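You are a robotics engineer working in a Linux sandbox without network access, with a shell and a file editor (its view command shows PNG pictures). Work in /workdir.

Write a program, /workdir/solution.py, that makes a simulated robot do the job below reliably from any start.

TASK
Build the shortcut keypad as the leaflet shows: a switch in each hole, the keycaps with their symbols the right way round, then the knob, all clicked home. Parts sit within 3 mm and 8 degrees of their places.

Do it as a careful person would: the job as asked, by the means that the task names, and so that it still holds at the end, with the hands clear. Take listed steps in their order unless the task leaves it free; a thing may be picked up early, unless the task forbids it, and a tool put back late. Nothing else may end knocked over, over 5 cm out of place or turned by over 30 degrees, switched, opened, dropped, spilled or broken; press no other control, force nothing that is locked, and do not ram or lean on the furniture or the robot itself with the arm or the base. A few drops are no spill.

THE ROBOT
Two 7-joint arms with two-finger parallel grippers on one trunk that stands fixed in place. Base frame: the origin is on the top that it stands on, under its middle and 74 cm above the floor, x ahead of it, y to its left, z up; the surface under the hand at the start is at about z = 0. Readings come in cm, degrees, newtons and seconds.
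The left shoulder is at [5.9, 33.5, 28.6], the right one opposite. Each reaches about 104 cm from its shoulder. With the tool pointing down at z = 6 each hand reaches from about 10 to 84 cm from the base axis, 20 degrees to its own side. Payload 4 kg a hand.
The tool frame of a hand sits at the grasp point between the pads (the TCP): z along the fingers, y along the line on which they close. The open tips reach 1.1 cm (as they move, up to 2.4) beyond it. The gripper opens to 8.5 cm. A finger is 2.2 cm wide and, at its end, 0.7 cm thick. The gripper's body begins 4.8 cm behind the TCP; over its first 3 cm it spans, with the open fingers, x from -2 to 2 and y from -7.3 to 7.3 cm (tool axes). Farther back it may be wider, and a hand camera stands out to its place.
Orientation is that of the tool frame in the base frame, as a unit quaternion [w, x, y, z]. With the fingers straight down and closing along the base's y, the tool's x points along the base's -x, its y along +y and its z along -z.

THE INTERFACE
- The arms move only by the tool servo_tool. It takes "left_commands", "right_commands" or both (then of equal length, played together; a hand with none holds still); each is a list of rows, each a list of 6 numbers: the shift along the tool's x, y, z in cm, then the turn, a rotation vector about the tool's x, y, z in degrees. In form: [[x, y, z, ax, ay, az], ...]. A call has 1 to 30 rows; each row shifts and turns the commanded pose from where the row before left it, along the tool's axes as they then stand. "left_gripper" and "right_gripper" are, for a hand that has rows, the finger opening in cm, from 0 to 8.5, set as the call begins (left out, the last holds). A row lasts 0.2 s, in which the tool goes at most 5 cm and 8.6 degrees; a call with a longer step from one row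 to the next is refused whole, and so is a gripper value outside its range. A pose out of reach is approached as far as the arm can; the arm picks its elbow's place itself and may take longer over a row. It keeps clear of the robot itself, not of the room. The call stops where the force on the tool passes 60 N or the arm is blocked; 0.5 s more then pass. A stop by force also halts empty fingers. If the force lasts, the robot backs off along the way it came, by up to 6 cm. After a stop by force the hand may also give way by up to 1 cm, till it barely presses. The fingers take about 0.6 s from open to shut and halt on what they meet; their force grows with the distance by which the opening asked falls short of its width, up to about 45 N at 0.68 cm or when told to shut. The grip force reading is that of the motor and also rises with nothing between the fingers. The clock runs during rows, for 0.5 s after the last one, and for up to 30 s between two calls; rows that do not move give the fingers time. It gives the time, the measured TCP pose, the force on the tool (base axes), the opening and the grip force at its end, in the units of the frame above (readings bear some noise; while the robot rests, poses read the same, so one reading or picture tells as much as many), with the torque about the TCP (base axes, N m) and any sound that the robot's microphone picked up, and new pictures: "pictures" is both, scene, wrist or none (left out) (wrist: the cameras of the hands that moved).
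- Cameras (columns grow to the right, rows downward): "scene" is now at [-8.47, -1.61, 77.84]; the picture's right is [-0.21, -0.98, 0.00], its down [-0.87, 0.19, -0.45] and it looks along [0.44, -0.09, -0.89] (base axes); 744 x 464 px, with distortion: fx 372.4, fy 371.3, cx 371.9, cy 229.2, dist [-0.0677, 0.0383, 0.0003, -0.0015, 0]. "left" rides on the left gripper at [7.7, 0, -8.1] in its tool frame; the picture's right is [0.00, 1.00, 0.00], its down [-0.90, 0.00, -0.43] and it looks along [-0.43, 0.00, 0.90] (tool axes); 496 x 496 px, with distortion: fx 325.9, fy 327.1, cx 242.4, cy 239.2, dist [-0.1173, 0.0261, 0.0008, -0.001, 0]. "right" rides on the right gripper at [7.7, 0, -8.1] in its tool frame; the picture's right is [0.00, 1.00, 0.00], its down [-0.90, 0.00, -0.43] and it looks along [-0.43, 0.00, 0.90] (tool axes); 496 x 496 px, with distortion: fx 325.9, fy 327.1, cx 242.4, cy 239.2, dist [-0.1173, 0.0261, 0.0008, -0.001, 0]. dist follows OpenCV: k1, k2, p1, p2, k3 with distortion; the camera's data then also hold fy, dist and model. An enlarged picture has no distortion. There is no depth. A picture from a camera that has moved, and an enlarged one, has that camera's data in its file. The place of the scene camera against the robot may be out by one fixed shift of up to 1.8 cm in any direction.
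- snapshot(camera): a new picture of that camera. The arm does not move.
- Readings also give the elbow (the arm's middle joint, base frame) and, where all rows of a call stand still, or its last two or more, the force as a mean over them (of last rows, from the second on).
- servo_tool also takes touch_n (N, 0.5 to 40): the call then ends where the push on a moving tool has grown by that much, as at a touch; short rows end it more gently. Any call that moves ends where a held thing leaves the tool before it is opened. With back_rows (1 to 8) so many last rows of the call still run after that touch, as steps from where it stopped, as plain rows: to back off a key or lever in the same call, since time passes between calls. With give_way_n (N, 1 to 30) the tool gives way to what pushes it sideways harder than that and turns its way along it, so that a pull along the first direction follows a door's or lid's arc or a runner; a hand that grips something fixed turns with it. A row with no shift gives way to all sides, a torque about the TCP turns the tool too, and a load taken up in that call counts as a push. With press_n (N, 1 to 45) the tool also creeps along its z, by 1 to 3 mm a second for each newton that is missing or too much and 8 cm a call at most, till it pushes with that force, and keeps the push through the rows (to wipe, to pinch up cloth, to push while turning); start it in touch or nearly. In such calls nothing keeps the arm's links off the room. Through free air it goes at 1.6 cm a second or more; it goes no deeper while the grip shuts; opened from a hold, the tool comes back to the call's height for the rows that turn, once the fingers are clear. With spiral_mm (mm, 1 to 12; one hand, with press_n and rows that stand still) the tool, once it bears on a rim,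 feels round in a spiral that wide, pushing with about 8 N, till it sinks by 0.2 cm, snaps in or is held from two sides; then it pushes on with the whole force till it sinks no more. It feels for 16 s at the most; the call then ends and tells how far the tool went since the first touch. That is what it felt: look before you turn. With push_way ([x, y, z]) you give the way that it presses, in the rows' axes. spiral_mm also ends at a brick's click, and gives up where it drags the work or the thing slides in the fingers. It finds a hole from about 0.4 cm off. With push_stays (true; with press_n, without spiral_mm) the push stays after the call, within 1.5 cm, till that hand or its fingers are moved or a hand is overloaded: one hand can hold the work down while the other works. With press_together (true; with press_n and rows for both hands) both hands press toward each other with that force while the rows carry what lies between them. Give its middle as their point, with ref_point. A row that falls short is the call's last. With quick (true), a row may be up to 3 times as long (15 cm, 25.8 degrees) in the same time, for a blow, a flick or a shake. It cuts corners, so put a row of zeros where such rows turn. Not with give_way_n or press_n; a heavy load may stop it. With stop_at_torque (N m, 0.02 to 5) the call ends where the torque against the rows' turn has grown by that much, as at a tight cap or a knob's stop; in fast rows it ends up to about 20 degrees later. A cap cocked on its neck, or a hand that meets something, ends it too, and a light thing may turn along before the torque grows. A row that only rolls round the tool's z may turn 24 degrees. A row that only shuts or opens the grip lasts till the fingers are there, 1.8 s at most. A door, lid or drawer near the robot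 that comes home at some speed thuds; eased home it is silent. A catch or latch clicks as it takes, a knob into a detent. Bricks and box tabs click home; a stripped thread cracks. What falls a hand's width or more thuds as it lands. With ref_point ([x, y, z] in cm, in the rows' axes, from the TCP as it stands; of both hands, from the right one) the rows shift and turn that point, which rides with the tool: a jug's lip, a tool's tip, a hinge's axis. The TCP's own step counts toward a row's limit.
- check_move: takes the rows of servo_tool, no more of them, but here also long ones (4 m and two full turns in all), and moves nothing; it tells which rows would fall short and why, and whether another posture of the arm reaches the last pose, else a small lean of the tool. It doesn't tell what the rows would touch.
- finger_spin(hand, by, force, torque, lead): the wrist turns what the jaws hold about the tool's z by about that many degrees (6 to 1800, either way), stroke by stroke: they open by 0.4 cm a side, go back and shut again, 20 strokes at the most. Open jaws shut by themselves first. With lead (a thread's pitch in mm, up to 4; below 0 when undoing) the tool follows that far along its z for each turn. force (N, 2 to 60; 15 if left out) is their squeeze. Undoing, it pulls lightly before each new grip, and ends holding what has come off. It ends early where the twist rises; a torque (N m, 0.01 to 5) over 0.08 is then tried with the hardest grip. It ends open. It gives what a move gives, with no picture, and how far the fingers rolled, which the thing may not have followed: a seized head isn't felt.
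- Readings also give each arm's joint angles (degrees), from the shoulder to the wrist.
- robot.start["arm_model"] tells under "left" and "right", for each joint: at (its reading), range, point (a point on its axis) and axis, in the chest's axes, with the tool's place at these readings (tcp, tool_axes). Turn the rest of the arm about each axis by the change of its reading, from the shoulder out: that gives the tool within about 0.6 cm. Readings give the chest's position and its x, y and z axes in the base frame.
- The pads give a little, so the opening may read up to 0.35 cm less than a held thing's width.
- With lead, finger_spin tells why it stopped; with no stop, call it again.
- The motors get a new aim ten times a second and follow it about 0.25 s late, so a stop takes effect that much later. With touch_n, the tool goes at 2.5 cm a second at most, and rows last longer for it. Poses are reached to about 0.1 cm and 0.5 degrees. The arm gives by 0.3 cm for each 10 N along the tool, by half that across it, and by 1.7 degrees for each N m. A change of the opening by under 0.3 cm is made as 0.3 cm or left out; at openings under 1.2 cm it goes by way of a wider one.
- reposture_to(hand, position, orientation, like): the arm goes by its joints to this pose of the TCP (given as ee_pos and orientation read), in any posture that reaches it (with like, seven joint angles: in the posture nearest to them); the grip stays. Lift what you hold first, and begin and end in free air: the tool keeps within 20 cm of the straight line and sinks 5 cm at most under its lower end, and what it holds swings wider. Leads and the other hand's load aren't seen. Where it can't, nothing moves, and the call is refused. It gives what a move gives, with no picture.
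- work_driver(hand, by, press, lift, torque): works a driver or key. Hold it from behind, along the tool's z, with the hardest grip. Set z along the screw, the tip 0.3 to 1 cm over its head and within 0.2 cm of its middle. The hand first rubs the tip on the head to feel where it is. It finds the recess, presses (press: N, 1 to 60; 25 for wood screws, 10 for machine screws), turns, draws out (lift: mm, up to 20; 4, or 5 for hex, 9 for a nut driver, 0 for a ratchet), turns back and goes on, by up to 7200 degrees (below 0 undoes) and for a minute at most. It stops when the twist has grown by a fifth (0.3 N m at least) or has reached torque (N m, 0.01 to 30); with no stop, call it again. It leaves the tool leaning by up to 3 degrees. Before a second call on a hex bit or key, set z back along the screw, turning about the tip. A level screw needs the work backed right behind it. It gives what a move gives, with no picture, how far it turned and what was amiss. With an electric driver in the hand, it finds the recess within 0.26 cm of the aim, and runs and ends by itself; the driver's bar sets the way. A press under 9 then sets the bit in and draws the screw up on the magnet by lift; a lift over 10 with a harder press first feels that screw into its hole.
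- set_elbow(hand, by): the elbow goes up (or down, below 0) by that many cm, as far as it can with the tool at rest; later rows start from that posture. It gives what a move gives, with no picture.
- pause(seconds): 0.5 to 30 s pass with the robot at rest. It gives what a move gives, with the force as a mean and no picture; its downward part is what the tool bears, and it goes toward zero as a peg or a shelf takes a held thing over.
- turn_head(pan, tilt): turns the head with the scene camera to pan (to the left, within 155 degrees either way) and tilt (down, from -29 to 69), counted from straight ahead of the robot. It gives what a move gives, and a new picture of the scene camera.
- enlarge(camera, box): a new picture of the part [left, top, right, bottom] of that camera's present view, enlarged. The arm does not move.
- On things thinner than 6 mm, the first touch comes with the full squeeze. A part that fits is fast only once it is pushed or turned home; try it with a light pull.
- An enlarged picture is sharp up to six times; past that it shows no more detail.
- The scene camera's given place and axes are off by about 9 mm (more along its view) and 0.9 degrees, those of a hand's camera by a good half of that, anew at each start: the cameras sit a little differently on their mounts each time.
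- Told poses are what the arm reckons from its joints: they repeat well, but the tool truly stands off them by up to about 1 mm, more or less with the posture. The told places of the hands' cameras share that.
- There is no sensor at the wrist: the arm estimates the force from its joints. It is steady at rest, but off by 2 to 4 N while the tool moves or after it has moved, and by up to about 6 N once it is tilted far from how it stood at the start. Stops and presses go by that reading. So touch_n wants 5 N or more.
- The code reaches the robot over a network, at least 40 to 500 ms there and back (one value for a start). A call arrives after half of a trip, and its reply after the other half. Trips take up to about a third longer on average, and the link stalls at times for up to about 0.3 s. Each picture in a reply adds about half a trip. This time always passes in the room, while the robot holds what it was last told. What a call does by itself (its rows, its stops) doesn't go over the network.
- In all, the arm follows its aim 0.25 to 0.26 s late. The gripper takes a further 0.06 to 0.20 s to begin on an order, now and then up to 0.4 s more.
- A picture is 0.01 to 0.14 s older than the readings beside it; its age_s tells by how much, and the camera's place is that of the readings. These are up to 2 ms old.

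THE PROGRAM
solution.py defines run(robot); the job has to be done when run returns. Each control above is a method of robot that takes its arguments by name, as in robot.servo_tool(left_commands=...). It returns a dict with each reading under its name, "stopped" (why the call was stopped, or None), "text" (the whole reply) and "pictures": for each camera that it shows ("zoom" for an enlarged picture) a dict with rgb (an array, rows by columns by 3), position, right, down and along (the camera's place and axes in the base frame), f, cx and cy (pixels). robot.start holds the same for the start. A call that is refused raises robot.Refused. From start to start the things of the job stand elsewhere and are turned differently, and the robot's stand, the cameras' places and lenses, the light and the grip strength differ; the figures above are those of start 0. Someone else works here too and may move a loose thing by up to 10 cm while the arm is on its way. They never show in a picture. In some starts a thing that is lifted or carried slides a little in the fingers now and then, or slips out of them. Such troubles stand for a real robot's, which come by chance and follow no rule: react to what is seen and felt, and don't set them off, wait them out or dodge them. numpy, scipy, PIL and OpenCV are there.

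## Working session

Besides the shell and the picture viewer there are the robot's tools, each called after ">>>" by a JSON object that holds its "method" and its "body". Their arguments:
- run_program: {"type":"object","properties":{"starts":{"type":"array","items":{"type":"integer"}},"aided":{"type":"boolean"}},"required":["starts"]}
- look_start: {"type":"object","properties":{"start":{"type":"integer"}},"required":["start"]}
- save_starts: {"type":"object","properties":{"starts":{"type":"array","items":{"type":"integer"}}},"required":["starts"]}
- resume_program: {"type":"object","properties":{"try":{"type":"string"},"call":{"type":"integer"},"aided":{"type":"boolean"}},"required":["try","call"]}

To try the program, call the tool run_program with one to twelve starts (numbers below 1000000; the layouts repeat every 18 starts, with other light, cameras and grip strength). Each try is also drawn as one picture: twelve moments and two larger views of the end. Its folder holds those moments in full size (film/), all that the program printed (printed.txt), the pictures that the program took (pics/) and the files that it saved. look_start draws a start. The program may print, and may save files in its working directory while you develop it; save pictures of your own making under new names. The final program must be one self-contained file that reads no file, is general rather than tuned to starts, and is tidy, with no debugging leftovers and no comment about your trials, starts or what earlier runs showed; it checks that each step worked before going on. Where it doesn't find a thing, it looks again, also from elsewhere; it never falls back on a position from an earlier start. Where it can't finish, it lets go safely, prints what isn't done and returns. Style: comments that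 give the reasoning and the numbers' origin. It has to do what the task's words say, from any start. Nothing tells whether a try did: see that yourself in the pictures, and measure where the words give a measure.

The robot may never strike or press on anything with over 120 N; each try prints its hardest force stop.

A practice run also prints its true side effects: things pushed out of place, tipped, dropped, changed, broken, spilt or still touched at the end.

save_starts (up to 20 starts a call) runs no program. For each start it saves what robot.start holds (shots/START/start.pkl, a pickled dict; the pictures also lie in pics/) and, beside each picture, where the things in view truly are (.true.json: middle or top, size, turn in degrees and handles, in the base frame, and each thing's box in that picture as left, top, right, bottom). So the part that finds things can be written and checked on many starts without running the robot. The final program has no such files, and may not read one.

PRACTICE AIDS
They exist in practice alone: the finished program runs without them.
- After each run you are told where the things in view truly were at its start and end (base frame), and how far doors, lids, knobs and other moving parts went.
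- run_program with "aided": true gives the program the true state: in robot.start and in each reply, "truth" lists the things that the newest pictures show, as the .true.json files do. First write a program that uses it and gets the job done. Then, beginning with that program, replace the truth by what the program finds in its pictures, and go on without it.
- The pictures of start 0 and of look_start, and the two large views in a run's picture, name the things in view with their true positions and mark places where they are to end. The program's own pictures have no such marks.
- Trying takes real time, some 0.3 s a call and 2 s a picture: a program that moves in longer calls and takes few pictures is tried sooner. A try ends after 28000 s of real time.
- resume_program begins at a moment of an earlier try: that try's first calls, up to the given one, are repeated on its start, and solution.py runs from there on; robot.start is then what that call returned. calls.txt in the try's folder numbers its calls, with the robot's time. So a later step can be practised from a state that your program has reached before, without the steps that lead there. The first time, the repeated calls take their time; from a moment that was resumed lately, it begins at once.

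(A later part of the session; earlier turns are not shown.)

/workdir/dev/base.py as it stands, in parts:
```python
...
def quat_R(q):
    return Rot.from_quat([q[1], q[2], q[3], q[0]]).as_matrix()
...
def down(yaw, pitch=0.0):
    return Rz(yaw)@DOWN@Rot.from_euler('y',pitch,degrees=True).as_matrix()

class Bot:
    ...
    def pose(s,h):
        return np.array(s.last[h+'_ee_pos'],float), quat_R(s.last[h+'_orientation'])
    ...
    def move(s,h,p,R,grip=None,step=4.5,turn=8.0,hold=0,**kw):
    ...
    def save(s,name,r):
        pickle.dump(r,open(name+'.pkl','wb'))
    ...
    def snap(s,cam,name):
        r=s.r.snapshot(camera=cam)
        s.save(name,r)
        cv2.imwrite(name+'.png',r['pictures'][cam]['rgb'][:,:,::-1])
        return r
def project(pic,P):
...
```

>>> {"method": "run_program", "body": {"starts": [0,1,2,3,4,5,6,7,8], "aided": true}}

```text
start 0: the program ran to its end; ended at 12 s after 7 calls; force stops 0; side effects: none; picture: runs/003_start0/film.png
truly, at the start (base frame, cm): shortcut keypad middle [23.8, 0.8, 1.5], turned 93.0 degrees; key mechanism middle [24.6, 13.2, 0.8], turned -131.0 degrees; key mechanism middle [41.3, 22.2, 0.8], turned -110.0 degrees; key mechanism middle [36.6, 8.7, 0.8], turned -99.0 degrees; key mechanism middle [30.4, 18.4, 0.8], turned 95.0 degrees; key mechanism middle [7.3, 14.6, 0.8], turned 55.0 degrees; key mechanism middle [24.6, 22.3, 0.8], turned 50.0 degrees; key mechanism middle [11.2, 15.0, 0.8], turned -124.0 degrees; key mechanism middle [39.6, 14.4, 0.8], turned -4.0 degrees; key mechanism middle [27.9, 35.8, 0.8], turned -140.0 degrees; red keycap middle [36.6, -21.2, 0.6], turned -140.0 degrees; green keycap middle [23.4, -24.2, 0.6], turned 91.0 degrees; yellow keycap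 middle [33.1, -10.2, 0.6], turned 1.0 degrees; black keycap middle [32.5, -0.5, 0.6], turned -78.0 degrees; blue keycap middle [37.0, 0.6, 0.6], turned -71.0 degrees; white keycap middle [48.2, -19.1, 0.6], turned 148.0 degrees
truly, at the end (base frame, cm): shortcut keypad middle [23.8, 0.8, 1.5], turned 93.0 degrees; key mechanism middle [24.6, 13.2, 0.8], turned -131.0 degrees; key mechanism middle [41.3, 22.2, 0.8], turned -110.0 degrees; key mechanism middle [36.6, 8.7, 0.8], turned -99.0 degrees; key mechanism middle [30.4, 18.4, 0.8], turned 95.0 degrees; key mechanism middle [7.3, 14.6, 0.8], turned 55.0 degrees; key mechanism middle [24.6, 22.3, 0.8], turned 50.0 degrees; key mechanism middle [11.2, 15.0, 0.8], turned -124.0 degrees; key mechanism middle [39.6, 14.4, 0.8], turned -4.0 degrees; key mechanism middle [27.9, 35.8, 0.8], turned -140.0 degrees; red keycap middle [36.6, -21.2, 0.6], turned -140.0 degrees; green keycap middle [23.4, -24.2, 0.6], turned 91.0 degrees; yellow keycap middle [33.1, -10.2, 0.6], turned 1.0 degrees; black keycap middle [32.5, -0.5, 0.6], turned -78.0 degrees; blue keycap middle [37.0, 0.6, 0.6], turned -71.0 degrees; white keycap middle [48.2, -19.1, 0.6], turned 148.0 degrees
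t: 6.4
left_ee_pos: [24.94, 54.98, 41.93]
left_orientation: [0.001, -0.258, 0.966, -0.006]
left_force: [-0.2, 0.3, 2.3]
left_wrist_torque: [0.07, -0.3, -0.05]
left_finger_gap: 8.51
left_grip_force: 0.1
left_joint angles: [42.8, -20.7, 65.2, 90.2, 18.2, 98.3, 173.8]
left_elbow: [-3.92, 43.39, 68.09]
right_ee_pos: [49.38, -22.56, 41.99]
right_orientation: [0.001, 0.0, 1.0, 0.0]
right_force: [-0.5, 1.1, 1.0]
right_wrist_torque: [-0.06, -0.13, 0.0]
right_finger_gap: 8.51
right_grip_force: 0.0
right_joint angles: [-18.9, 28.5, -62.0, 61.7, 25.7, 102.5, 146.1]
right_elbow: [24.3, -40.21, 65.78]
left joints allow a turn about the tool's z of: [30.0, -360.0]
chest position: [0.0, -0.01, 28.56]
chest axes: [[1.0, 0.0, 0.0], [0.0, 1.0, 0.0], [0.0, 0.0, 1.0]]
head pan, tilt: [-12.0, 63.1]
t: 10.6
left_ee_pos: [24.95, 54.97, 41.93]
left_orientation: [-0.001, -0.258, 0.966, 0.0]
left_force: [1.7, -0.6, 1.5]
left_wrist_torque: [0.17, 0.18, 0.08]
left_finger_gap: 8.51
left_grip_force: 0.1
left_joint angles: [42.5, -20.3, 64.8, 90.4, 18.5, 98.2, 173.8]
left_elbow: [-3.7, 43.1, 68.32]
right_ee_pos: [25.16, -54.95, 42.01]
right_orientation: [-0.001, 0.257, 0.966, 0.001]
right_force: [0.4, 2.5, 0.1]
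right_wrist_torque: [-0.18, -0.1, -0.05]
right_finger_gap: 8.51
right_grip_force: 0.1
right_joint angles: [-119.3, 28.9, -111.7, 87.2, 27.2, 102.8, 161.6]
right_elbow: [-4.9, -49.6, 65.69]
right joints allow a turn about the tool's z of: [360.0, -30.0]
chest position: [0.0, -0.01, 28.56]
chest axes: [[1.0, 0.0, 0.0], [0.0, 1.0, 0.0], [0.0, 0.0, 1.0]]
head pan, tilt: [-12.0, 63.1]

start 1: the program ran to its end; ended at 11 s after 7 calls; force stops 0; side effects: none; picture: runs/003_start1/film.png
truly, at the start (base frame, cm): shortcut keypad middle [43.5, -5.2, 1.5], turned -3.0 degrees; key mechanism middle [43.6, 5.7, 0.8], turned 117.0 degrees; key mechanism middle [44.2, -23.0, 0.8], turned -117.0 degrees; key mechanism middle [38.3, -12.7, 0.8], turned -179.0 degrees; key mechanism middle [53.3, -12.6, 0.8], turned -47.0 degrees; key mechanism middle [17.1, -10.0, 0.8], turned 138.0 degrees; key mechanism middle [26.7, 0.4, 0.8], turned 43.0 degrees; key mechanism middle [15.5, 9.8, 0.8], turned -69.0 degrees; key mechanism middle [14.4, -15.2, 0.8], turned 44.0 degrees; key mechanism middle [38.3, 4.7, 0.8], turned 43.0 degrees; red keycap middle [67.0, -15.2, 0.6], turned -22.0 degrees; green keycap middle [76.7, -6.7, 0.6], turned 82.0 degrees; yellow keycap middle [67.7, 1.9, 0.6], turned -67.0 degrees; black keycap middle [53.8, -7.8, 0.6], turned 65.0 degrees; blue keycap middle [54.6, -2.9, 0.6], turned 77.0 degrees; white keycap middle [72.9, 12.8, 0.6], turned -94.0 degrees
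truly, at the end (base frame, cm): shortcut keypad middle [43.5, -5.2, 1.5], turned -3.0 degrees; key mechanism middle [43.6, 5.7, 0.8], turned 117.0 degrees; key mechanism middle [44.2, -23.0, 0.8], turned -117.0 degrees; key mechanism middle [38.3, -12.7, 0.8], turned -179.0 degrees; key mechanism middle [53.3, -12.6, 0.8], turned -47.0 degrees; key mechanism middle [17.1, -10.0, 0.8], turned 138.0 degrees; key mechanism middle [26.7, 0.4, 0.8], turned 43.0 degrees; key mechanism middle [15.5, 9.8, 0.8], turned -69.0 degrees; key mechanism middle [14.4, -15.2, 0.8], turned 44.0 degrees; key mechanism middle [38.3, 4.7, 0.8], turned 43.0 degrees; red keycap middle [67.0, -15.2, 0.6], turned -22.0 degrees; green keycap middle [76.7, -6.7, 0.6], turned 82.0 degrees; yellow keycap middle [67.7, 1.9, 0.6], turned -67.0 degrees; black keycap middle [53.8, -7.8, 0.6], turned 65.0 degrees; blue keycap middle [54.6, -2.9, 0.6], turned 77.0 degrees; white keycap middle [72.9, 12.8, 0.6], turned -94.0 degrees
t: 5.8
left_ee_pos: [24.88, 55.06, 42.04]
left_orientation: [-0.001, -0.259, 0.966, -0.003]
left_force: [0.4, 1.9, -1.4]
left_wrist_torque: [-0.05, -0.07, -0.01]
left_finger_gap: 8.53
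left_grip_force: 0.1
left_joint angles: [42.1, -20.1, 65.2, 90.1, 18.0, 98.4, 174.3]
left_elbow: [-3.7, 43.0, 68.31]
right_ee_pos: [48.31, -24.93, 42.0]
right_orientation: [0.001, 0.001, 1.0, 0.0]
right_force: [0.8, -0.7, 0.8]
right_wrist_torque: [0.22, 0.06, 0.01]
right_finger_gap: 8.53
right_grip_force: 0.1
right_joint angles: [-25.8, 27.9, -67.5, 64.9, 26.3, 102.1, 146.8]
right_elbow: [22.9, -42.19, 65.99]
left joints allow a turn about the tool's z of: [30.0, -360.0]
chest position: [0.0, -0.01, 28.58]
chest axes: [[1.0, 0.0, 0.0], [0.0, 1.0, 0.0], [0.0, 0.0, 1.0]]
head pan, tilt: [10.2, 66.0]
t: 9.6
left_ee_pos: [24.89, 55.01, 42.07]
left_orientation: [0.0, -0.259, 0.966, 0.0]
left_force: [1.7, 1.8, -1.8]
left_wrist_torque: [-0.17, 0.15, 0.02]
left_finger_gap: 8.53
left_grip_force: 0.1
left_joint angles: [41.7, -19.9, 64.7, 90.2, 18.1, 98.3, 174.2]
left_elbow: [-3.71, 42.89, 68.3]
right_ee_pos: [25.06, -54.92, 41.98]
right_orientation: [-0.001, 0.258, 0.966, 0.0]
right_force: [1.4, -0.4, 0.1]
right_wrist_torque: [-0.03, 0.2, 0.07]
right_finger_gap: 8.53
right_grip_force: 0.1
right_joint angles: [-119.9, 28.6, -111.8, 87.4, 27.1, 102.6, 161.8]
right_elbow: [-5.01, -49.32, 65.8]
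right joints allow a turn about the tool's z of: [360.0, -30.0]
chest position: [0.0, -0.01, 28.58]
chest axes: [[1.0, 0.0, 0.0], [0.0, 1.0, 0.0], [0.0, 0.0, 1.0]]
head pan, tilt: [10.2, 66.0]

start 2: the program ran to its end; ended at 13 s after 7 calls; force stops 0; side effects: none; picture: runs/003_start2/film.png
truly, at the start (base frame, cm): shortcut keypad middle [50.1, -8.1, 1.5], turned 6.0 degrees; key mechanism middle [32.8, -7.4, 0.8], turned 4.0 degrees; key mechanism middle [39.1, -13.8, 0.8], turned 157.0 degrees; key mechanism middle [20.8, -16.3, 0.8], turned -81.0 degrees; key mechanism middle [47.4, 3.9, 0.8], turned 176.0 degrees; key mechanism middle [42.9, 7.3, 0.8], turned -92.0 degrees; key mechanism middle [28.3, -10.8, 0.8], turned -165.0 degrees; key mechanism middle [54.7, 0.8, 0.8], turned -40.0 degrees; key mechanism middle [29.5, -0.7, 0.8], turned -142.0 degrees; key mechanism middle [27.9, -5.3, 0.8], turned 87.0 degrees; red keycap middle [63.3, 3.0, 0.6], turned -59.0 degrees; green keycap middle [76.6, -16.4, 0.6], turned 167.0 degrees; yellow keycap middle [68.5, -0.9, 0.6], turned -17.0 degrees; black keycap middle [50.3, -29.0, 0.6], turned 151.0 degrees; blue keycap middle [61.6, -18.5, 0.6], turned -51.0 degrees; white keycap middle [75.3, -9.1, 0.6], turned -64.0 degrees
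truly, at the end (base frame, cm): shortcut keypad middle [50.1, -8.1, 1.5], turned 6.0 degrees; key mechanism middle [32.8, -7.4, 0.8], turned 4.0 degrees; key mechanism middle [39.1, -13.8, 0.8], turned 157.0 degrees; key mechanism middle [20.8, -16.3, 0.8], turned -81.0 degrees; key mechanism middle [47.4, 3.9, 0.8], turned 176.0 degrees; key mechanism middle [42.9, 7.3, 0.8], turned -92.0 degrees; key mechanism middle [28.3, -10.8, 0.8], turned -165.0 degrees; key mechanism middle [54.7, 0.8, 0.8], turned -40.0 degrees; key mechanism middle [29.5, -0.7, 0.8], turned -142.0 degrees; key mechanism middle [27.9, -5.3, 0.8], turned 87.0 degrees; red keycap middle [63.3, 3.0, 0.6], turned -59.0 degrees; green keycap middle [76.6, -16.4, 0.6], turned 167.0 degrees; yellow keycap middle [68.5, -0.9, 0.6], turned -17.0 degrees; black keycap middle [50.3, -29.0, 0.6], turned 151.0 degrees; blue keycap middle [61.6, -18.5, 0.6], turned -51.0 degrees; white keycap middle [75.3, -9.1, 0.6], turned -64.0 degrees
t: 6.7
left_ee_pos: [25.02, 54.88, 42.03]
left_orientation: [-0.001, -0.259, 0.966, -0.002]
left_force: [1.0, 0.9, 1.0]
left_wrist_torque: [-0.04, 0.04, -0.15]
left_finger_gap: 8.5
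left_grip_force: 0.0
left_joint angles: [40.5, -18.9, 64.9, 90.2, 17.0, 97.8, 175.5]
left_elbow: [-3.39, 42.2, 68.61]
right_ee_pos: [48.98, -23.48, 41.98]
right_orientation: [0.0, 0.001, 1.0, 0.0]
right_force: [0.7, 1.2, -1.0]
right_wrist_torque: [-0.1, 0.41, 0.06]
right_finger_gap: 8.5
right_grip_force: 0.1
right_joint angles: [-21.5, 28.5, -64.4, 62.9, 26.1, 102.5, 146.2]
right_elbow: [23.9, -41.0, 65.8]
left joints allow a turn about the tool's z of: [30.0, -360.0]
chest position: [0.01, -0.0, 28.56]
chest axes: [[1.0, 0.0, 0.0], [0.0, 1.0, 0.0], [0.0, 0.0, 1.0]]
head pan, tilt: [-12.5, 56.0]
t: 10.9
left_ee_pos: [25.02, 54.89, 42.03]
left_orientation: [-0.001, -0.259, 0.966, -0.002]
left_force: [0.7, 1.3, 1.2]
left_wrist_torque: [-0.05, 0.03, -0.09]
left_finger_gap: 8.5
left_grip_force: 0.0
left_joint angles: [40.5, -18.9, 64.9, 90.2, 17.0, 97.8, 175.5]
left_elbow: [-3.39, 42.2, 68.61]
right_ee_pos: [25.16, -54.95, 42.03]
right_orientation: [0.001, 0.258, 0.966, 0.0]
right_force: [-0.9, 2.2, -0.1]
right_wrist_torque: [-0.15, 0.01, 0.19]
right_finger_gap: 8.5
right_grip_force: 0.0
right_joint angles: [-121.5, 27.0, -110.7, 87.3, 25.6, 101.5, 164.1]
right_elbow: [-4.91, -48.1, 66.42]
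right joints allow a turn about the tool's z of: [360.0, -30.0]
chest position: [0.01, -0.0, 28.56]
chest axes: [[1.0, 0.0, 0.0], [0.0, 1.0, 0.0], [0.0, 0.0, 1.0]]
head pan, tilt: [-12.5, 56.0]

start 3: the program ran to its end; ended at 11 s after 7 calls; force stops 0; side effects: none; picture: runs/003_start3/film.png
truly, at the start (base frame, cm): shortcut keypad middle [41.6, -10.8, 1.5], turned 66.0 degrees; key mechanism middle [48.0, 4.9, 0.8], turned -74.0 degrees; key mechanism middle [28.7, 1.6, 0.8], turned -98.0 degrees; key mechanism middle [43.8, 10.3, 0.8], turned -39.0 degrees; key mechanism middle [56.0, -18.2, 0.8], turned 124.0 degrees; key mechanism middle [21.6, -2.3, 0.8], turned -76.0 degrees; key mechanism middle [33.7, 14.3, 0.8], turned -149.0 degrees; key mechanism middle [62.1, 12.1, 0.8], turned 11.0 degrees; key mechanism middle [24.9, 10.6, 0.8], turned -53.0 degrees; key mechanism middle [30.9, -21.6, 0.8], turned 83.0 degrees; red keycap middle [63.4, -13.0, 0.6], turned -42.0 degrees; green keycap middle [62.7, -19.5, 0.6], turned 85.0 degrees; yellow keycap middle [54.8, -7.3, 0.6], turned 11.0 degrees; black keycap middle [61.5, -3.6, 0.6], turned 8.0 degrees; blue keycap middle [52.2, -12.7, 0.6], turned 158.0 degrees; white keycap middle [78.7, 1.6, 0.6], turned 68.0 degrees
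truly, at the end (base frame, cm): shortcut keypad middle [41.6, -10.8, 1.5], turned 66.0 degrees; key mechanism middle [48.0, 4.9, 0.8], turned -74.0 degrees; key mechanism middle [28.7, 1.6, 0.8], turned -98.0 degrees; key mechanism middle [43.8, 10.3, 0.8], turned -39.0 degrees; key mechanism middle [56.0, -18.2, 0.8], turned 124.0 degrees; key mechanism middle [21.6, -2.3, 0.8], turned -76.0 degrees; key mechanism middle [33.7, 14.3, 0.8], turned -149.0 degrees; key mechanism middle [62.1, 12.1, 0.8], turned 11.0 degrees; key mechanism middle [24.9, 10.6, 0.8], turned -53.0 degrees; key mechanism middle [30.9, -21.6, 0.8], turned 83.0 degrees; red keycap middle [63.4, -13.0, 0.6], turned -42.0 degrees; green keycap middle [62.7, -19.5, 0.6], turned 85.0 degrees; yellow keycap middle [54.8, -7.3, 0.6], turned 11.0 degrees; black keycap middle [61.5, -3.6, 0.6], turned 8.0 degrees; blue keycap middle [52.2, -12.7, 0.6], turned 158.0 degrees; white keycap middle [78.7, 1.6, 0.6], turned 68.0 degrees
t: 6.4
left_ee_pos: [24.96, 55.03, 42.04]
left_orientation: [0.001, -0.258, 0.966, -0.002]
left_force: [2.5, -0.9, -2.7]
left_wrist_torque: [0.01, 0.35, -0.13]
left_finger_gap: 8.51
left_grip_force: 0.1
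left_joint angles: [40.6, -19.1, 65.0, 90.2, 17.2, 97.8, 175.6]
left_elbow: [-3.5, 42.3, 68.5]
right_ee_pos: [47.59, -26.16, 41.99]
right_orientation: [0.0, 0.0, 1.0, 0.0]
right_force: [1.2, -0.6, -2.4]
right_wrist_torque: [0.17, 0.1, 0.06]
right_finger_gap: 8.51
right_grip_force: 0.1
right_joint angles: [-30.2, 28.8, -73.1, 66.6, 28.2, 102.7, 146.0]
right_elbow: [22.51, -43.79, 65.78]
left joints allow a turn about the tool's z of: [30.0, -360.0]
chest position: [0.0, 0.01, 28.6]
chest axes: [[1.0, 0.0, 0.0], [0.0, 1.0, 0.0], [0.0, 0.0, 1.0]]
head pan, tilt: [0.8, 56.1]
t: 9.0
left_ee_pos: [24.96, 54.98, 42.0]
left_orientation: [0.001, -0.258, 0.966, 0.001]
left_force: [2.5, 1.0, -0.1]
left_wrist_torque: [-0.13, 0.28, -0.07]
left_finger_gap: 8.51
left_grip_force: 0.0
left_joint angles: [40.2, -19.0, 64.4, 90.4, 17.3, 97.6, 175.4]
left_elbow: [-3.51, 42.21, 68.59]
right_ee_pos: [24.96, -55.07, 42.08]
right_orientation: [0.002, 0.256, 0.967, 0.003]
right_force: [1.9, 0.9, -1.5]
right_wrist_torque: [-0.19, 0.25, 0.01]
right_finger_gap: 8.51
right_grip_force: 0.0
right_joint angles: [-116.7, 32.6, -114.8, 87.2, 30.2, 105.2, 157.1]
right_elbow: [-5.31, -52.2, 64.29]
right joints allow a turn about the tool's z of: [360.0, -30.0]
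chest position: [0.0, 0.01, 28.6]
chest axes: [[1.0, -0.0001, 0.0], [0.0001, 1.0, 0.0], [0.0, 0.0, 1.0]]
head pan, tilt: [0.8, 56.1]

start 4: the program ran to its end; ended at 10 s after 7 calls; force stops 0; side effects: none; picture: runs/003_start4/film.png
truly, at the start (base frame, cm): shortcut keypad middle [29.3, -8.8, 1.5], turned 25.0 degrees; key mechanism middle [13.9, -5.2, 0.8], turned 157.0 degrees; key mechanism middle [16.1, -9.5, 0.8], turned -69.0 degrees; key mechanism middle [39.2, 1.8, 0.8], turned -44.0 degrees; key mechanism middle [27.7, 3.2, 0.8], turned -152.0 degrees; key mechanism middle [15.1, -17.5, 0.8], turned 38.0 degrees; key mechanism middle [8.9, -4.1, 0.8], turned 117.0 degrees; key mechanism middle [6.3, -20.7, 0.8], turned 93.0 degrees; key mechanism middle [28.3, 8.1, 0.8], turned 33.0 degrees; key mechanism middle [34.6, -21.5, 0.8], turned -129.0 degrees; red keycap middle [61.5, -12.1, 0.6], turned 27.0 degrees; green keycap middle [54.3, -28.9, 0.6], turned 153.0 degrees; yellow keycap middle [40.9, -9.8, 0.6], turned 145.0 degrees; black keycap middle [46.5, -24.5, 0.6], turned -73.0 degrees; blue keycap middle [44.1, -3.6, 0.6], turned 13.0 degrees; white keycap middle [55.5, -2.2, 0.6], turned 134.0 degrees
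truly, at the end (base frame, cm): shortcut keypad middle [29.3, -8.8, 1.5], turned 25.0 degrees; key mechanism middle [13.9, -5.2, 0.8], turned 157.0 degrees; key mechanism middle [16.1, -9.5, 0.8], turned -69.0 degrees; key mechanism middle [39.2, 1.8, 0.8], turned -44.0 degrees; key mechanism middle [27.7, 3.2, 0.8], turned -152.0 degrees; key mechanism middle [15.1, -17.5, 0.8], turned 38.0 degrees; key mechanism middle [8.9, -4.1, 0.8], turned 117.0 degrees; key mechanism middle [6.3, -20.7, 0.8], turned 93.0 degrees; key mechanism middle [28.3, 8.1, 0.8], turned 33.0 degrees; key mechanism middle [34.6, -21.5, 0.8], turned -129.0 degrees; red keycap middle [61.5, -12.1, 0.6], turned 27.0 degrees; green keycap middle [54.3, -28.9, 0.6], turned 153.0 degrees; yellow keycap middle [40.9, -9.8, 0.6], turned 145.0 degrees; black keycap middle [46.5, -24.5, 0.6], turned -73.0 degrees; blue keycap middle [44.1, -3.6, 0.6], turned 13.0 degrees; white keycap middle [55.5, -2.2, 0.6], turned 134.0 degrees
t: 5.7
left_ee_pos: [24.96, 55.04, 41.94]
left_orientation: [-0.001, -0.26, 0.966, -0.001]
left_force: [-0.4, -0.8, 0.1]
left_wrist_torque: [0.16, -0.07, -0.08]
left_finger_gap: 8.53
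left_grip_force: 0.1
left_joint angles: [40.6, -18.9, 65.2, 90.3, 17.1, 97.7, 175.6]
left_elbow: [-3.3, 42.2, 68.61]
right_ee_pos: [45.67, -29.44, 41.99]
right_orientation: [0.001, 0.001, 1.0, 0.0]
right_force: [-2.2, 0.0, -0.3]
right_wrist_torque: [0.15, -0.39, 0.1]
right_finger_gap: 8.53
right_grip_force: 0.0
right_joint angles: [-40.7, 33.9, -90.9, 71.0, 35.5, 106.1, 140.8]
right_elbow: [22.61, -48.9, 63.89]
left joints allow a turn about the tool's z of: [30.0, -360.0]
chest position: [-0.0, -0.01, 28.58]
chest axes: [[1.0, 0.0001, 0.0], [-0.0001, 1.0, 0.0], [0.0, 0.0, 1.0]]
head pan, tilt: [-39.6, 68.8]
t: 7.9
left_ee_pos: [24.99, 55.01, 41.93]
left_orientation: [-0.001, -0.26, 0.966, -0.001]
left_force: [-0.7, -1.2, 0.5]
left_wrist_torque: [0.16, -0.09, -0.03]
left_finger_gap: 8.53
left_grip_force: 0.0
left_joint angles: [40.6, -18.9, 65.2, 90.3, 17.1, 97.6, 175.6]
left_elbow: [-3.3, 42.2, 68.61]
right_ee_pos: [24.88, -55.01, 41.97]
right_orientation: [0.001, 0.26, 0.966, 0.001]
right_force: [-1.2, 1.8, -0.5]
right_wrist_torque: [-0.23, -0.08, -0.02]
right_finger_gap: 8.53
right_grip_force: 0.0
right_joint angles: [-109.7, 39.7, -120.8, 87.6, 35.9, 110.8, 146.4]
right_elbow: [-4.29, -57.4, 61.3]
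right joints allow a turn about the tool's z of: [360.0, -30.0]
chest position: [-0.0, -0.01, 28.58]
chest axes: [[1.0, -0.0001, 0.0], [0.0001, 1.0, 0.0], [0.0, 0.0, 1.0]]
head pan, tilt: [-39.6, 68.8]

start 5: the program ran to its end; ended at 11 s after 7 calls; force stops 0; side effects: none; picture: runs/003_start5/film.png
truly, at the start (base frame, cm): shortcut keypad middle [41.5, -1.3, 1.5], turned 15.0 degrees; key mechanism middle [27.5, -16.3, 0.8], turned -114.0 degrees; key mechanism middle [21.1, -1.7, 0.8], turned 11.0 degrees; key mechanism middle [39.3, 15.3, 0.8], turned -151.0 degrees; key mechanism middle [26.6, -1.3, 0.8], turned 130.0 degrees; key mechanism middle [43.0, -11.4, 0.8], turned 39.0 degrees; key mechanism middle [23.5, 9.5, 0.8], turned -100.0 degrees; key mechanism middle [39.6, 10.0, 0.8], turned -5.0 degrees; key mechanism middle [24.0, -12.0, 0.8], turned -24.0 degrees; key mechanism middle [48.4, -15.0, 0.8], turned 69.0 degrees; red keycap middle [68.1, -7.6, 0.6], turned -77.0 degrees; green keycap middle [72.3, -3.1, 0.6], turned 30.0 degrees; yellow keycap middle [62.2, 5.4, 0.6], turned 179.0 degrees; black keycap middle [44.5, -18.0, 0.6], turned 111.0 degrees; blue keycap middle [56.7, -13.5, 0.6], turned 18.0 degrees; white keycap middle [78.2, -5.8, 0.6], turned 76.0 degrees
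truly, at the end (base frame, cm): shortcut keypad middle [41.5, -1.3, 1.5], turned 15.0 degrees; key mechanism middle [27.5, -16.3, 0.8], turned -114.0 degrees; key mechanism middle [21.1, -1.7, 0.8], turned 11.0 degrees; key mechanism middle [39.3, 15.3, 0.8], turned -151.0 degrees; key mechanism middle [26.6, -1.3, 0.8], turned 130.0 degrees; key mechanism middle [43.0, -11.4, 0.8], turned 39.0 degrees; key mechanism middle [23.5, 9.5, 0.8], turned -100.0 degrees; key mechanism middle [39.6, 10.0, 0.8], turned -5.0 degrees; key mechanism middle [24.0, -12.0, 0.8], turned -24.0 degrees; key mechanism middle [48.4, -15.0, 0.8], turned 69.0 degrees; red keycap middle [68.1, -7.6, 0.6], turned -77.0 degrees; green keycap middle [72.3, -3.1, 0.6], turned 30.0 degrees; yellow keycap middle [62.2, 5.4, 0.6], turned 179.0 degrees; black keycap middle [44.5, -18.0, 0.6], turned 111.0 degrees; blue keycap middle [56.7, -13.5, 0.6], turned 18.0 degrees; white keycap middle [78.2, -5.8, 0.6], turned 76.0 degrees
t: 6.3
left_ee_pos: [24.94, 55.04, 41.87]
left_orientation: [0.001, -0.26, 0.966, -0.006]
left_force: [-0.2, -1.6, 2.5]
left_wrist_torque: [0.23, -0.06, 0.13]
left_finger_gap: 8.51
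left_grip_force: 0.1
left_joint angles: [42.9, -20.7, 65.4, 90.3, 18.2, 98.2, 173.7]
left_elbow: [-3.91, 43.41, 68.2]
right_ee_pos: [47.08, -27.23, 42.02]
right_orientation: [0.001, 0.002, 1.0, 0.0]
right_force: [1.7, -3.0, -0.1]
right_wrist_torque: [0.43, 0.27, -0.23]
right_finger_gap: 8.51
right_grip_force: 0.1
right_joint angles: [-34.3, 31.9, -82.5, 67.9, 32.9, 104.7, 142.2]
right_elbow: [23.3, -46.09, 64.61]
left joints allow a turn about the tool's z of: [30.0, -360.0]
chest position: [0.0, -0.01, 28.58]
chest axes: [[1.0, 0.0, 0.0], [0.0, 1.0, 0.0], [0.0, 0.0, 1.0]]
head pan, tilt: [5.9, 61.2]
t: 9.3
left_ee_pos: [24.96, 54.99, 41.89]
left_orientation: [0.001, -0.26, 0.966, -0.003]
left_force: [0.1, -1.4, 2.8]
left_wrist_torque: [0.16, 0.01, 0.12]
left_finger_gap: 8.51
left_grip_force: 0.1
left_joint angles: [42.5, -20.5, 64.9, 90.4, 18.4, 98.1, 173.5]
left_elbow: [-3.79, 43.2, 68.21]
right_ee_pos: [25.1, -55.0, 42.02]
right_orientation: [-0.002, 0.256, 0.967, 0.001]
right_force: [1.1, -3.6, -0.9]
right_wrist_torque: [0.38, 0.09, -0.17]
right_finger_gap: 8.51
right_grip_force: 0.1
right_joint angles: [-111.4, 37.1, -118.2, 87.2, 34.1, 109.0, 150.1]
right_elbow: [-4.51, -55.7, 62.5]
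right joints allow a turn about the tool's z of: [360.0, -30.0]
chest position: [0.0, -0.01, 28.58]
chest axes: [[1.0, 0.0, 0.0], [0.0, 1.0, 0.0], [0.0, 0.0, 1.0]]
head pan, tilt: [5.9, 61.2]

start 6: the program ran to its end; ended at 13 s after 7 calls; force stops 0; side effects: none; picture: runs/003_start6/film.png
truly, at the start (base frame, cm): shortcut keypad middle [48.0, -5.5, 1.5], turned 0.0 degrees; key mechanism middle [27.2, -3.8, 0.8], turned 139.0 degrees; key mechanism middle [35.3, -10.6, 0.8], turned 94.0 degrees; key mechanism middle [32.8, -23.5, 0.8], turned 177.0 degrees; key mechanism middle [37.7, 6.1, 0.8], turned -53.0 degrees; key mechanism middle [37.0, -7.4, 0.8], turned -89.0 degrees; key mechanism middle [32.1, -6.7, 0.8], turned -36.0 degrees; key mechanism middle [41.6, 2.3, 0.8], turned 81.0 degrees; key mechanism middle [29.6, -17.6, 0.8], turned -126.0 degrees; key mechanism middle [18.1, 1.6, 0.8], turned -20.0 degrees; red keycap middle [75.0, -6.0, 0.6], turned 58.0 degrees; green keycap middle [79.8, -4.4, 0.6], turned -101.0 degrees; yellow keycap middle [74.4, -0.2, 0.6], turned -122.0 degrees; black keycap middle [60.4, -16.0, 0.6], turned 147.0 degrees; blue keycap middle [51.1, 12.4, 0.6], turned -50.0 degrees; white keycap middle [65.5, 7.4, 0.6], turned 170.0 degrees
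truly, at the end (base frame, cm): shortcut keypad middle [48.0, -5.5, 1.5], turned 0.0 degrees; key mechanism middle [27.2, -3.8, 0.8], turned 139.0 degrees; key mechanism middle [35.3, -10.6, 0.8], turned 94.0 degrees; key mechanism middle [32.8, -23.5, 0.8], turned 177.0 degrees; key mechanism middle [37.7, 6.1, 0.8], turned -53.0 degrees; key mechanism middle [37.0, -7.4, 0.8], turned -89.0 degrees; key mechanism middle [32.1, -6.7, 0.8], turned -36.0 degrees; key mechanism middle [41.6, 2.3, 0.8], turned 81.0 degrees; key mechanism middle [29.6, -17.6, 0.8], turned -126.0 degrees; key mechanism middle [18.1, 1.6, 0.8], turned -20.0 degrees; red keycap middle [75.0, -6.0, 0.6], turned 58.0 degrees; green keycap middle [79.8, -4.4, 0.6], turned -101.0 degrees; yellow keycap middle [74.4, -0.2, 0.6], turned -122.0 degrees; black keycap middle [60.4, -16.0, 0.6], turned 147.0 degrees; blue keycap middle [51.1, 12.4, 0.6], turned -50.0 degrees; white keycap middle [65.5, 7.4, 0.6], turned 170.0 degrees
t: 6.7
left_ee_pos: [24.98, 55.03, 41.95]
left_orientation: [-0.001, -0.258, 0.966, -0.002]
left_force: [0.4, -1.1, -0.5]
left_wrist_torque: [0.18, 0.16, 0.13]
left_finger_gap: 8.53
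left_grip_force: 0.0
left_joint angles: [42.5, -20.1, 65.3, 90.2, 18.2, 98.2, 174.1]
left_elbow: [-3.6, 43.09, 68.3]
right_ee_pos: [49.36, -22.65, 41.99]
right_orientation: [0.001, 0.0, 1.0, 0.0]
right_force: [-0.8, -0.2, -0.5]
right_wrist_torque: [-0.03, -0.15, 0.08]
right_finger_gap: 8.53
right_grip_force: 0.1
right_joint angles: [-18.4, 27.9, -60.1, 61.8, 24.5, 102.1, 147.0]
right_elbow: [23.9, -39.91, 66.0]
left joints allow a turn about the tool's z of: [30.0, -360.0]
chest position: [-0.0, 0.01, 28.56]
chest axes: [[1.0, 0.0, 0.0], [0.0, 1.0, 0.0], [0.0, 0.0, 1.0]]
head pan, tilt: [15.5, 52.1]
t: 11.2
left_ee_pos: [24.97, 54.97, 42.02]
left_orientation: [-0.001, -0.258, 0.966, 0.001]
left_force: [0.8, -0.4, -0.1]
left_wrist_torque: [-0.02, 0.23, 0.14]
left_finger_gap: 8.53
left_grip_force: 0.0
left_joint angles: [42.1, -19.9, 64.8, 90.3, 18.3, 98.2, 174.0]
left_elbow: [-3.6, 42.91, 68.31]
right_ee_pos: [25.13, -54.97, 42.04]
right_orientation: [0.0, 0.258, 0.966, 0.001]
right_force: [0.6, -0.5, 1.3]
right_wrist_torque: [0.02, 0.13, 0.25]
right_finger_gap: 8.53
right_grip_force: 0.1
right_joint angles: [-122.1, 26.3, -110.1, 87.2, 25.0, 101.2, 165.1]
right_elbow: [-4.81, -47.58, 66.61]
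right joints allow a turn about the tool's z of: [360.0, -30.0]
chest position: [-0.0, 0.01, 28.56]
chest axes: [[1.0, 0.0, 0.0], [0.0, 1.0, 0.0], [0.0, 0.0, 1.0]]
head pan, tilt: [15.5, 52.1]

start 7: the program ran to its end; ended at 12 s after 7 calls; force stops 0; side effects: none; picture: runs/003_start7/film.png
truly, at the start (base frame, cm): shortcut keypad middle [34.2, -17.3, 1.5], turned -97.0 degrees; key mechanism middle [47.5, 1.4, 0.8], turned 100.0 degrees; key mechanism middle [22.4, -9.2, 0.8], turned 119.0 degrees; key mechanism middle [36.2, -5.5, 0.8], turned 172.0 degrees; key mechanism middle [27.3, -29.7, 0.8], turned -90.0 degrees; key mechanism middle [15.5, -8.4, 0.8], turned -90.0 degrees; key mechanism middle [22.2, -1.6, 0.8], turned 3.0 degrees; key mechanism middle [7.8, 8.3, 0.8], turned -26.0 degrees; key mechanism middle [34.1, -2.1, 0.8], turned 169.0 degrees; key mechanism middle [26.8, 6.0, 0.8], turned -42.0 degrees; red keycap middle [70.9, -10.7, 0.6], turned 169.0 degrees; green keycap middle [59.1, -24.6, 0.6], turned 179.0 degrees; yellow keycap middle [59.4, -0.4, 0.6], turned 114.0 degrees; black keycap middle [41.4, -4.2, 0.6], turned -40.0 degrees; blue keycap middle [41.9, -8.1, 0.6], turned 3.0 degrees; white keycap middle [61.9, -8.0, 0.6], turned -48.0 degrees
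truly, at the end (base frame, cm): shortcut keypad middle [34.2, -17.3, 1.5], turned -97.0 degrees; key mechanism middle [47.5, 1.4, 0.8], turned 100.0 degrees; key mechanism middle [22.4, -9.2, 0.8], turned 119.0 degrees; key mechanism middle [36.2, -5.5, 0.8], turned 172.0 degrees; key mechanism middle [27.3, -29.7, 0.8], turned -90.0 degrees; key mechanism middle [15.5, -8.4, 0.8], turned -90.0 degrees; key mechanism middle [22.2, -1.6, 0.8], turned 3.0 degrees; key mechanism middle [7.8, 8.3, 0.8], turned -26.0 degrees; key mechanism middle [34.1, -2.1, 0.8], turned 169.0 degrees; key mechanism middle [26.8, 6.0, 0.8], turned -42.0 degrees; red keycap middle [70.9, -10.7, 0.6], turned 169.0 degrees; green keycap middle [59.1, -24.6, 0.6], turned 179.0 degrees; yellow keycap middle [59.4, -0.4, 0.6], turned 114.0 degrees; black keycap middle [41.4, -4.2, 0.6], turned -40.0 degrees; blue keycap middle [41.9, -8.1, 0.6], turned 3.0 degrees; white keycap middle [61.9, -8.0, 0.6], turned -48.0 degrees
t: 7.1
left_ee_pos: [24.94, 55.03, 41.87]
left_orientation: [0.0, -0.258, 0.966, -0.002]
left_force: [1.3, 0.8, -0.1]
left_wrist_torque: [-0.12, 0.16, 0.09]
left_finger_gap: 8.51
left_grip_force: 0.0
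left_joint angles: [40.9, -19.3, 65.1, 90.4, 17.4, 97.7, 175.3]
left_elbow: [-3.5, 42.4, 68.52]
right_ee_pos: [43.59, -39.48, 41.97]
right_orientation: [0.0, 0.0, 1.0, 0.0]
right_force: [1.7, -1.4, -2.2]
right_wrist_torque: [0.28, 0.14, 0.01]
right_finger_gap: 8.51
right_grip_force: 0.0
right_joint angles: [46.6, 22.6, 87.9, 77.2, -23.1, 101.0, -143.5]
right_elbow: [18.4, -21.6, 67.2]
left joints allow a turn about the tool's z of: [30.0, -360.0]
chest position: [-0.01, 0.02, 28.56]
chest axes: [[1.0, 0.0001, 0.0], [-0.0001, 1.0, 0.0], [0.0, 0.0, 1.0]]
head pan, tilt: [-9.8, 64.3]
t: 9.7
left_ee_pos: [24.98, 55.0, 41.89]
left_orientation: [-0.001, -0.258, 0.966, 0.0]
left_force: [1.0, 1.0, 0.1]
left_wrist_torque: [-0.15, 0.14, 0.14]
left_finger_gap: 8.51
left_grip_force: 0.1
left_joint angles: [40.8, -19.1, 65.0, 90.4, 17.4, 97.6, 175.3]
left_elbow: [-3.4, 42.3, 68.51]
right_ee_pos: [25.07, -55.03, 42.01]
right_orientation: [0.0, 0.26, 0.966, 0.002]
right_force: [3.1, -1.5, -0.7]
right_wrist_torque: [0.43, 0.4, -0.1]
right_finger_gap: 8.51
right_grip_force: 0.1
right_joint angles: [54.3, 11.7, 122.4, 90.0, -10.1, 96.4, -142.6]
right_elbow: [12.5, -26.51, 69.7]
right joints allow a turn about the tool's z of: [70.0, -330.0]
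chest position: [-0.01, 0.02, 28.56]
chest axes: [[1.0, 0.0, 0.0], [0.0, 1.0, 0.0], [0.0, 0.0, 1.0]]
head pan, tilt: [-9.8, 64.3]

start 8: the program ran to its end; ended at 12 s after 7 calls; force stops 0; side effects: none; picture: runs/003_start8/film.png
truly, at the start (base frame, cm): shortcut keypad middle [18.4, -5.8, 1.5], turned 73.0 degrees; key mechanism middle [13.9, 13.1, 0.8], turned 97.0 degrees; key mechanism middle [32.1, 7.1, 0.8], turned -85.0 degrees; key mechanism middle [23.5, 10.2, 0.8], turned -80.0 degrees; key mechanism middle [36.8, 21.5, 0.8], turned 104.0 degrees; key mechanism middle [21.9, 18.3, 0.8], turned 52.0 degrees; key mechanism middle [22.3, 23.0, 0.8], turned 108.0 degrees; key mechanism middle [40.7, 4.9, 0.8], turned 84.0 degrees; key mechanism middle [9.4, 6.6, 0.8], turned -95.0 degrees; key mechanism middle [32.6, 12.0, 0.8], turned -151.0 degrees; red keycap middle [28.3, -36.4, 0.6], turned -169.0 degrees; green keycap middle [11.9, -28.7, 0.6], turned -82.0 degrees; yellow keycap middle [37.0, -25.1, 0.6], turned -156.0 degrees; black keycap middle [31.4, -10.1, 0.6], turned -102.0 degrees; blue keycap middle [21.4, -22.4, 0.6], turned -133.0 degrees; white keycap middle [28.6, -42.3, 0.6], turned -73.0 degrees
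truly, at the end (base frame, cm): shortcut keypad middle [18.4, -5.8, 1.5], turned 73.0 degrees; key mechanism middle [13.9, 13.1, 0.8], turned 97.0 degrees; key mechanism middle [32.1, 7.1, 0.8], turned -85.0 degrees; key mechanism middle [23.5, 10.2, 0.8], turned -80.0 degrees; key mechanism middle [36.8, 21.5, 0.8], turned 104.0 degrees; key mechanism middle [21.9, 18.3, 0.8], turned 52.0 degrees; key mechanism middle [22.3, 23.0, 0.8], turned 108.0 degrees; key mechanism middle [40.7, 4.9, 0.8], turned 84.0 degrees; key mechanism middle [9.4, 6.6, 0.8], turned -95.0 degrees; key mechanism middle [32.6, 12.0, 0.8], turned -151.0 degrees; red keycap middle [28.3, -36.4, 0.6], turned -169.0 degrees; green keycap middle [11.9, -28.7, 0.6], turned -82.0 degrees; yellow keycap middle [37.0, -25.1, 0.6], turned -156.0 degrees; black keycap middle [31.4, -10.1, 0.6], turned -102.0 degrees; blue keycap middle [21.4, -22.4, 0.6], turned -133.0 degrees; white keycap middle [28.6, -42.3, 0.6], turned -73.0 degrees
t: 6.7
left_ee_pos: [25.08, 55.02, 41.87]
left_orientation: [0.001, -0.258, 0.966, -0.003]
left_force: [0.0, 2.0, -2.2]
left_wrist_torque: [-0.16, 0.12, 0.12]
left_finger_gap: 8.53
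left_grip_force: 0.0
left_joint angles: [41.2, -19.3, 65.4, 90.3, 17.3, 97.6, 175.4]
left_elbow: [-3.4, 42.5, 68.52]
right_ee_pos: [43.53, -32.47, 41.96]
right_orientation: [0.0, -0.001, 1.0, 0.001]
right_force: [1.1, 1.0, -0.5]
right_wrist_torque: [-0.19, 0.12, 0.04]
right_finger_gap: 8.53
right_grip_force: 0.1
right_joint angles: [-49.7, 33.4, -96.0, 75.0, 34.7, 105.7, 143.2]
right_elbow: [19.7, -51.1, 63.99]
left joints allow a turn about the tool's z of: [30.0, -360.0]
chest position: [0.0, 0.0, 28.57]
chest axes: [[1.0, 0.0, 0.0], [0.0, 1.0, 0.0], [0.0, 0.0, 1.0]]
head pan, tilt: [-5.8, 63.1]
t: 9.8
left_ee_pos: [25.09, 55.01, 41.87]
left_orientation: [0.001, -0.259, 0.966, -0.001]
left_force: [-0.1, 0.8, -2.2]
left_wrist_torque: [0.01, 0.15, 0.12]
left_finger_gap: 8.53
left_grip_force: 0.2
left_joint angles: [40.8, -19.2, 64.9, 90.4, 17.4, 97.4, 175.2]
left_elbow: [-3.4, 42.4, 68.49]
right_ee_pos: [25.05, -54.85, 42.08]
right_orientation: [0.002, 0.258, 0.966, -0.001]
right_force: [1.4, 1.1, -0.3]
right_wrist_torque: [-0.1, 0.21, 0.14]
right_finger_gap: 8.53
right_grip_force: 0.0
right_joint angles: [-109.4, 39.3, -120.8, 87.6, 35.9, 110.8, 146.3]
right_elbow: [-4.1, -57.19, 61.48]
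right joints allow a turn about the tool's z of: [360.0, -30.0]
chest position: [0.0, 0.0, 28.57]
chest axes: [[1.0, 0.0, 0.0], [0.0, 1.0, 0.0], [0.0, 0.0, 1.0]]
head pan, tilt: [-5.8, 63.1]
```

```bash
cd /workdir; python3 -c "
import cv2,numpy as np
ims=[cv2.imread(f'runs/003_start{i}/leafA.png') for i in (1,2,3,4,5,6,7,8)]
ims=[i[60:400,100:644] if k!=7 else i[60:400,200:] for k,i in enumerate(ims)]+[cv2.imread('runs/003_start0/leafB.png')[60:400,100:644]]
cv2.imwrite('tmp/m.png',np.vstack([np.hstack(ims[3*k:3*k+3]) for k in range(3)]))"
```

```text
(no output)
```

View /workdir/tmp/m.png

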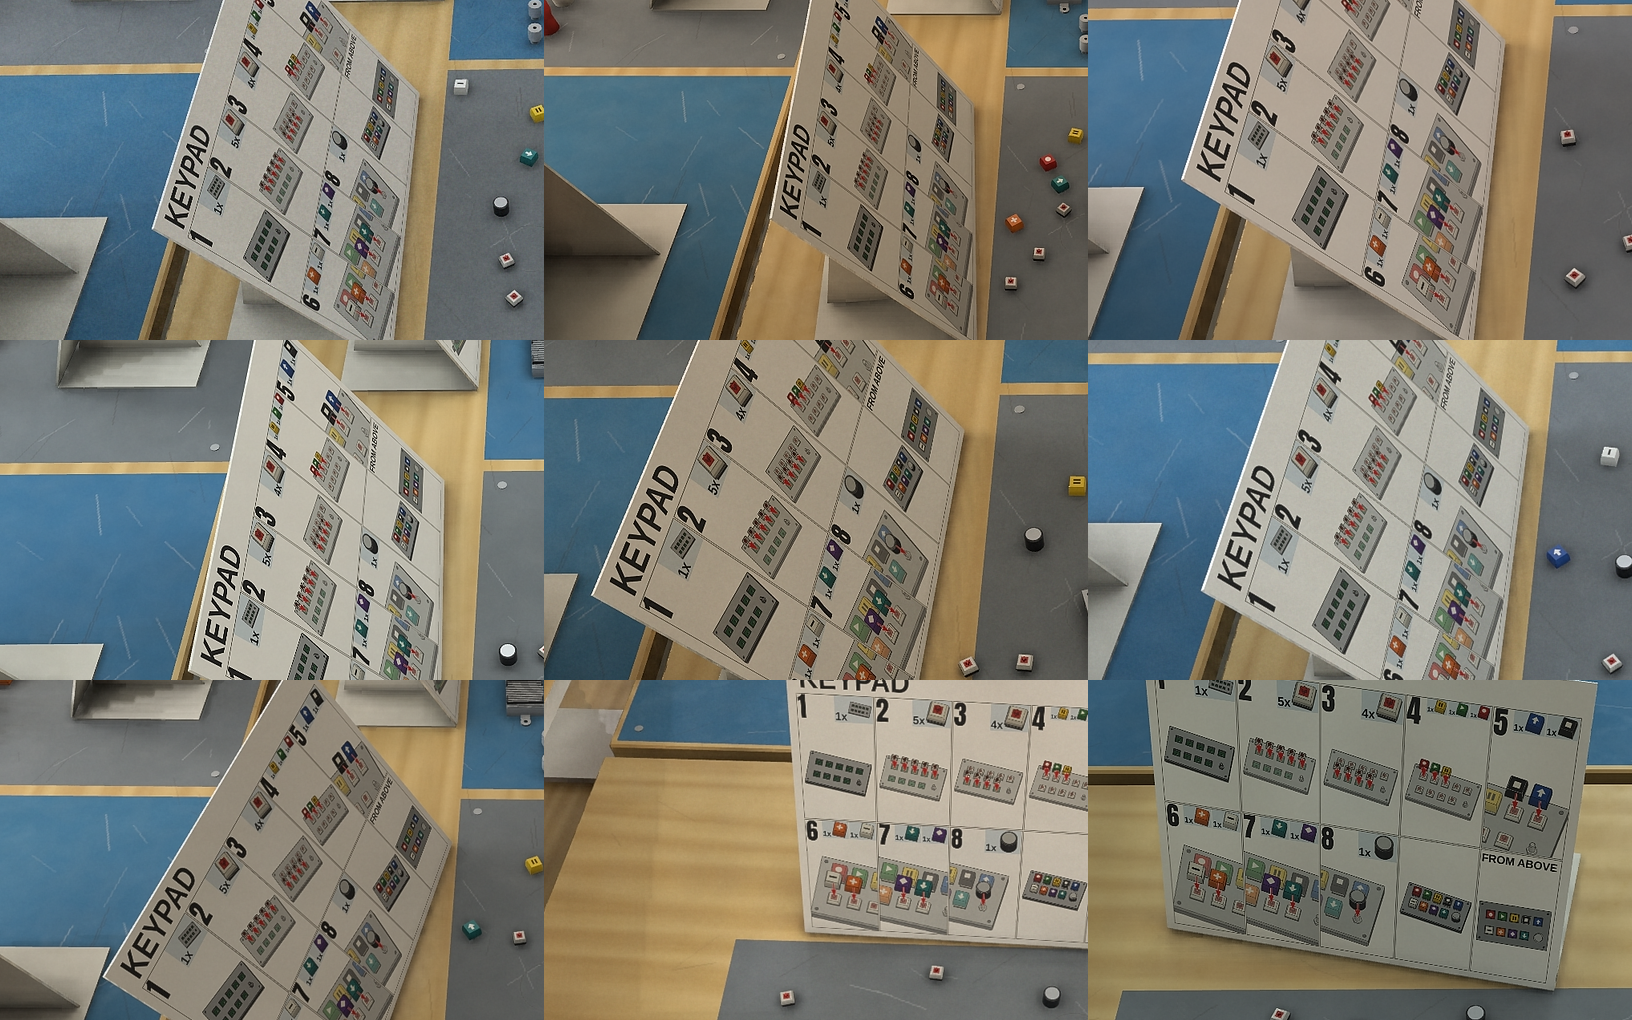

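```bash
cd /workdir; cat >> dev/base.py <<'EOF'
CAM_P=np.array([7.7,0,-8.1])
LOG=open('log.txt','w') if __name__!='base' else None
def log(*a):
    print(*a,file=LOG,flush=True)
def campic(b,h):
    p,R=b.pose(h); s=b.r.start; p0,R0=np.array(s[h+'_ee_pos']),quat_R(s[h+'_orientation']); c=s['pictures'][h]
    d=dict(c); D=R@R0.T
    d['position']=p+D@(c['position']-p0)
    for k in ('right','down','along'): d[k]=D@c[k]
    return d
def zoom_at(b,h,P,rad,name):
    c=campic(b,h); u=project(c,P)[0]; w=max(42,rad*c['f']/((np.array(P)-c['position'])@c['along']))
    w=min(w,247); u=np.clip(u,w,495-w)
    r=b.r.enlarge(camera=h,box=[int(u[0]-w),int(u[1]-w),int(u[0]-w)+int(2*w),int(u[1]-w)+int(2*w)])
    d=dict(b.last); d.update(r); b.save(name,d); cv2.imwrite(name+'.png',r['pictures']['zoom']['rgb'][:,:,::-1])
    return r
def aim(P,yaw,dist,pitch=0,off=0):
    R=down(yaw,pitch); a=np.radians(25.5+off)
    return np.array(P)-R@(CAM_P+dist*np.array([-np.sin(a),0,np.cos(a)])),R
EOF
cat dev/base.py > solution.py; cat >> solution.py <<'EOF'
def run(robot):
    b=Bot(robot)
    b.move('left',[30,50,40],down(20))
    h='right'
    K=[23.8,0.8,1.3]
    for i,(yaw,dist,pitch,off) in enumerate([(0,20,0,0),(0,30,0,-15),(-60,20,0,0),(-120,20,0,0),(-180,20,0,0),(-180,16,0,0),(-240,20,0,0),(-180,22,20,0),(-90,22,-20,0),(-30,18,-25,0)]):
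        p,R=aim(K,yaw,dist,pitch,off)
        r=b.move(h,p,R,hold=2); log(i,p,r['text'])
        r=zoom_at(b,h,K,8.6,f'pad{i}')
        if i==0: log(r['text'], r.keys())
        if i in (0,4):
            zoom_at(b,h,[26,5.8,2],2,f'shaft{i}')
            zoom_at(b,h,[22,0.8,1.3],2,f'hole{i}')
            b.snap(h,f'full{i}')
    for name,P,views in (('sw',[24.6,13.2,0.8],[(-41,14,0),(-86,15,30),(-131,15,35),(-176,14,0),(-131,15,-25)]),
                   ('yellow',[33.1,-10.2,0.7],[(0,14,0),(-45,15,30),(-90,15,35),(-135,14,0),(-90,15,-25)]),
                   ('knob',[40.6,2.8,0.7],[(0,18,0),(45,20,15)])):
        for i,(yaw,dist,pitch) in enumerate(views):
            if name=='knob' and i==1: break
            p,R=aim(P,yaw,dist,-pitch)
            if i==0: b.move(h,p+[0,0,6],R)
            r=b.move(h,p,R,hold=2); log(name,i,p,r['text'])
            zoom_at(b,h,P,2,f'{name}{i}')
        p,R=b.pose(h); b.move(h,p+[0,0,6],R)
EOF
python3 -c "
import sys; sys.path.insert(0,'dev')
from base import *
print(down(0,30)[:,2], aim([0,0,0.8],0,15,-35),aim([0,0,0.8],0,15,25), aim([0,0,0.8],0,14,0))"
```

```text
[-0.5        0.        -0.8660254] (array([-2.10189556,  0.        ,  5.9677604 ]), array([[-0.81915204,  0.        ,  0.57357644],
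       [ 0.        ,  1.        ,  0.        ],
       [-0.57357644,  0.        , -0.81915204]])) (array([3.42446401, 0.        , 5.20417516]), array([[-0.90630779,  0.        , -0.42261826],
       [ 0.        ,  1.        ,  0.        ],
       [ 0.42261826,  0.        , -0.90630779]])) (array([1.67284464, 0.        , 5.33619398]), array([[-1.,  0.,  0.],
       [ 0.,  1.,  0.],
       [ 0.,  0., -1.]]))
```

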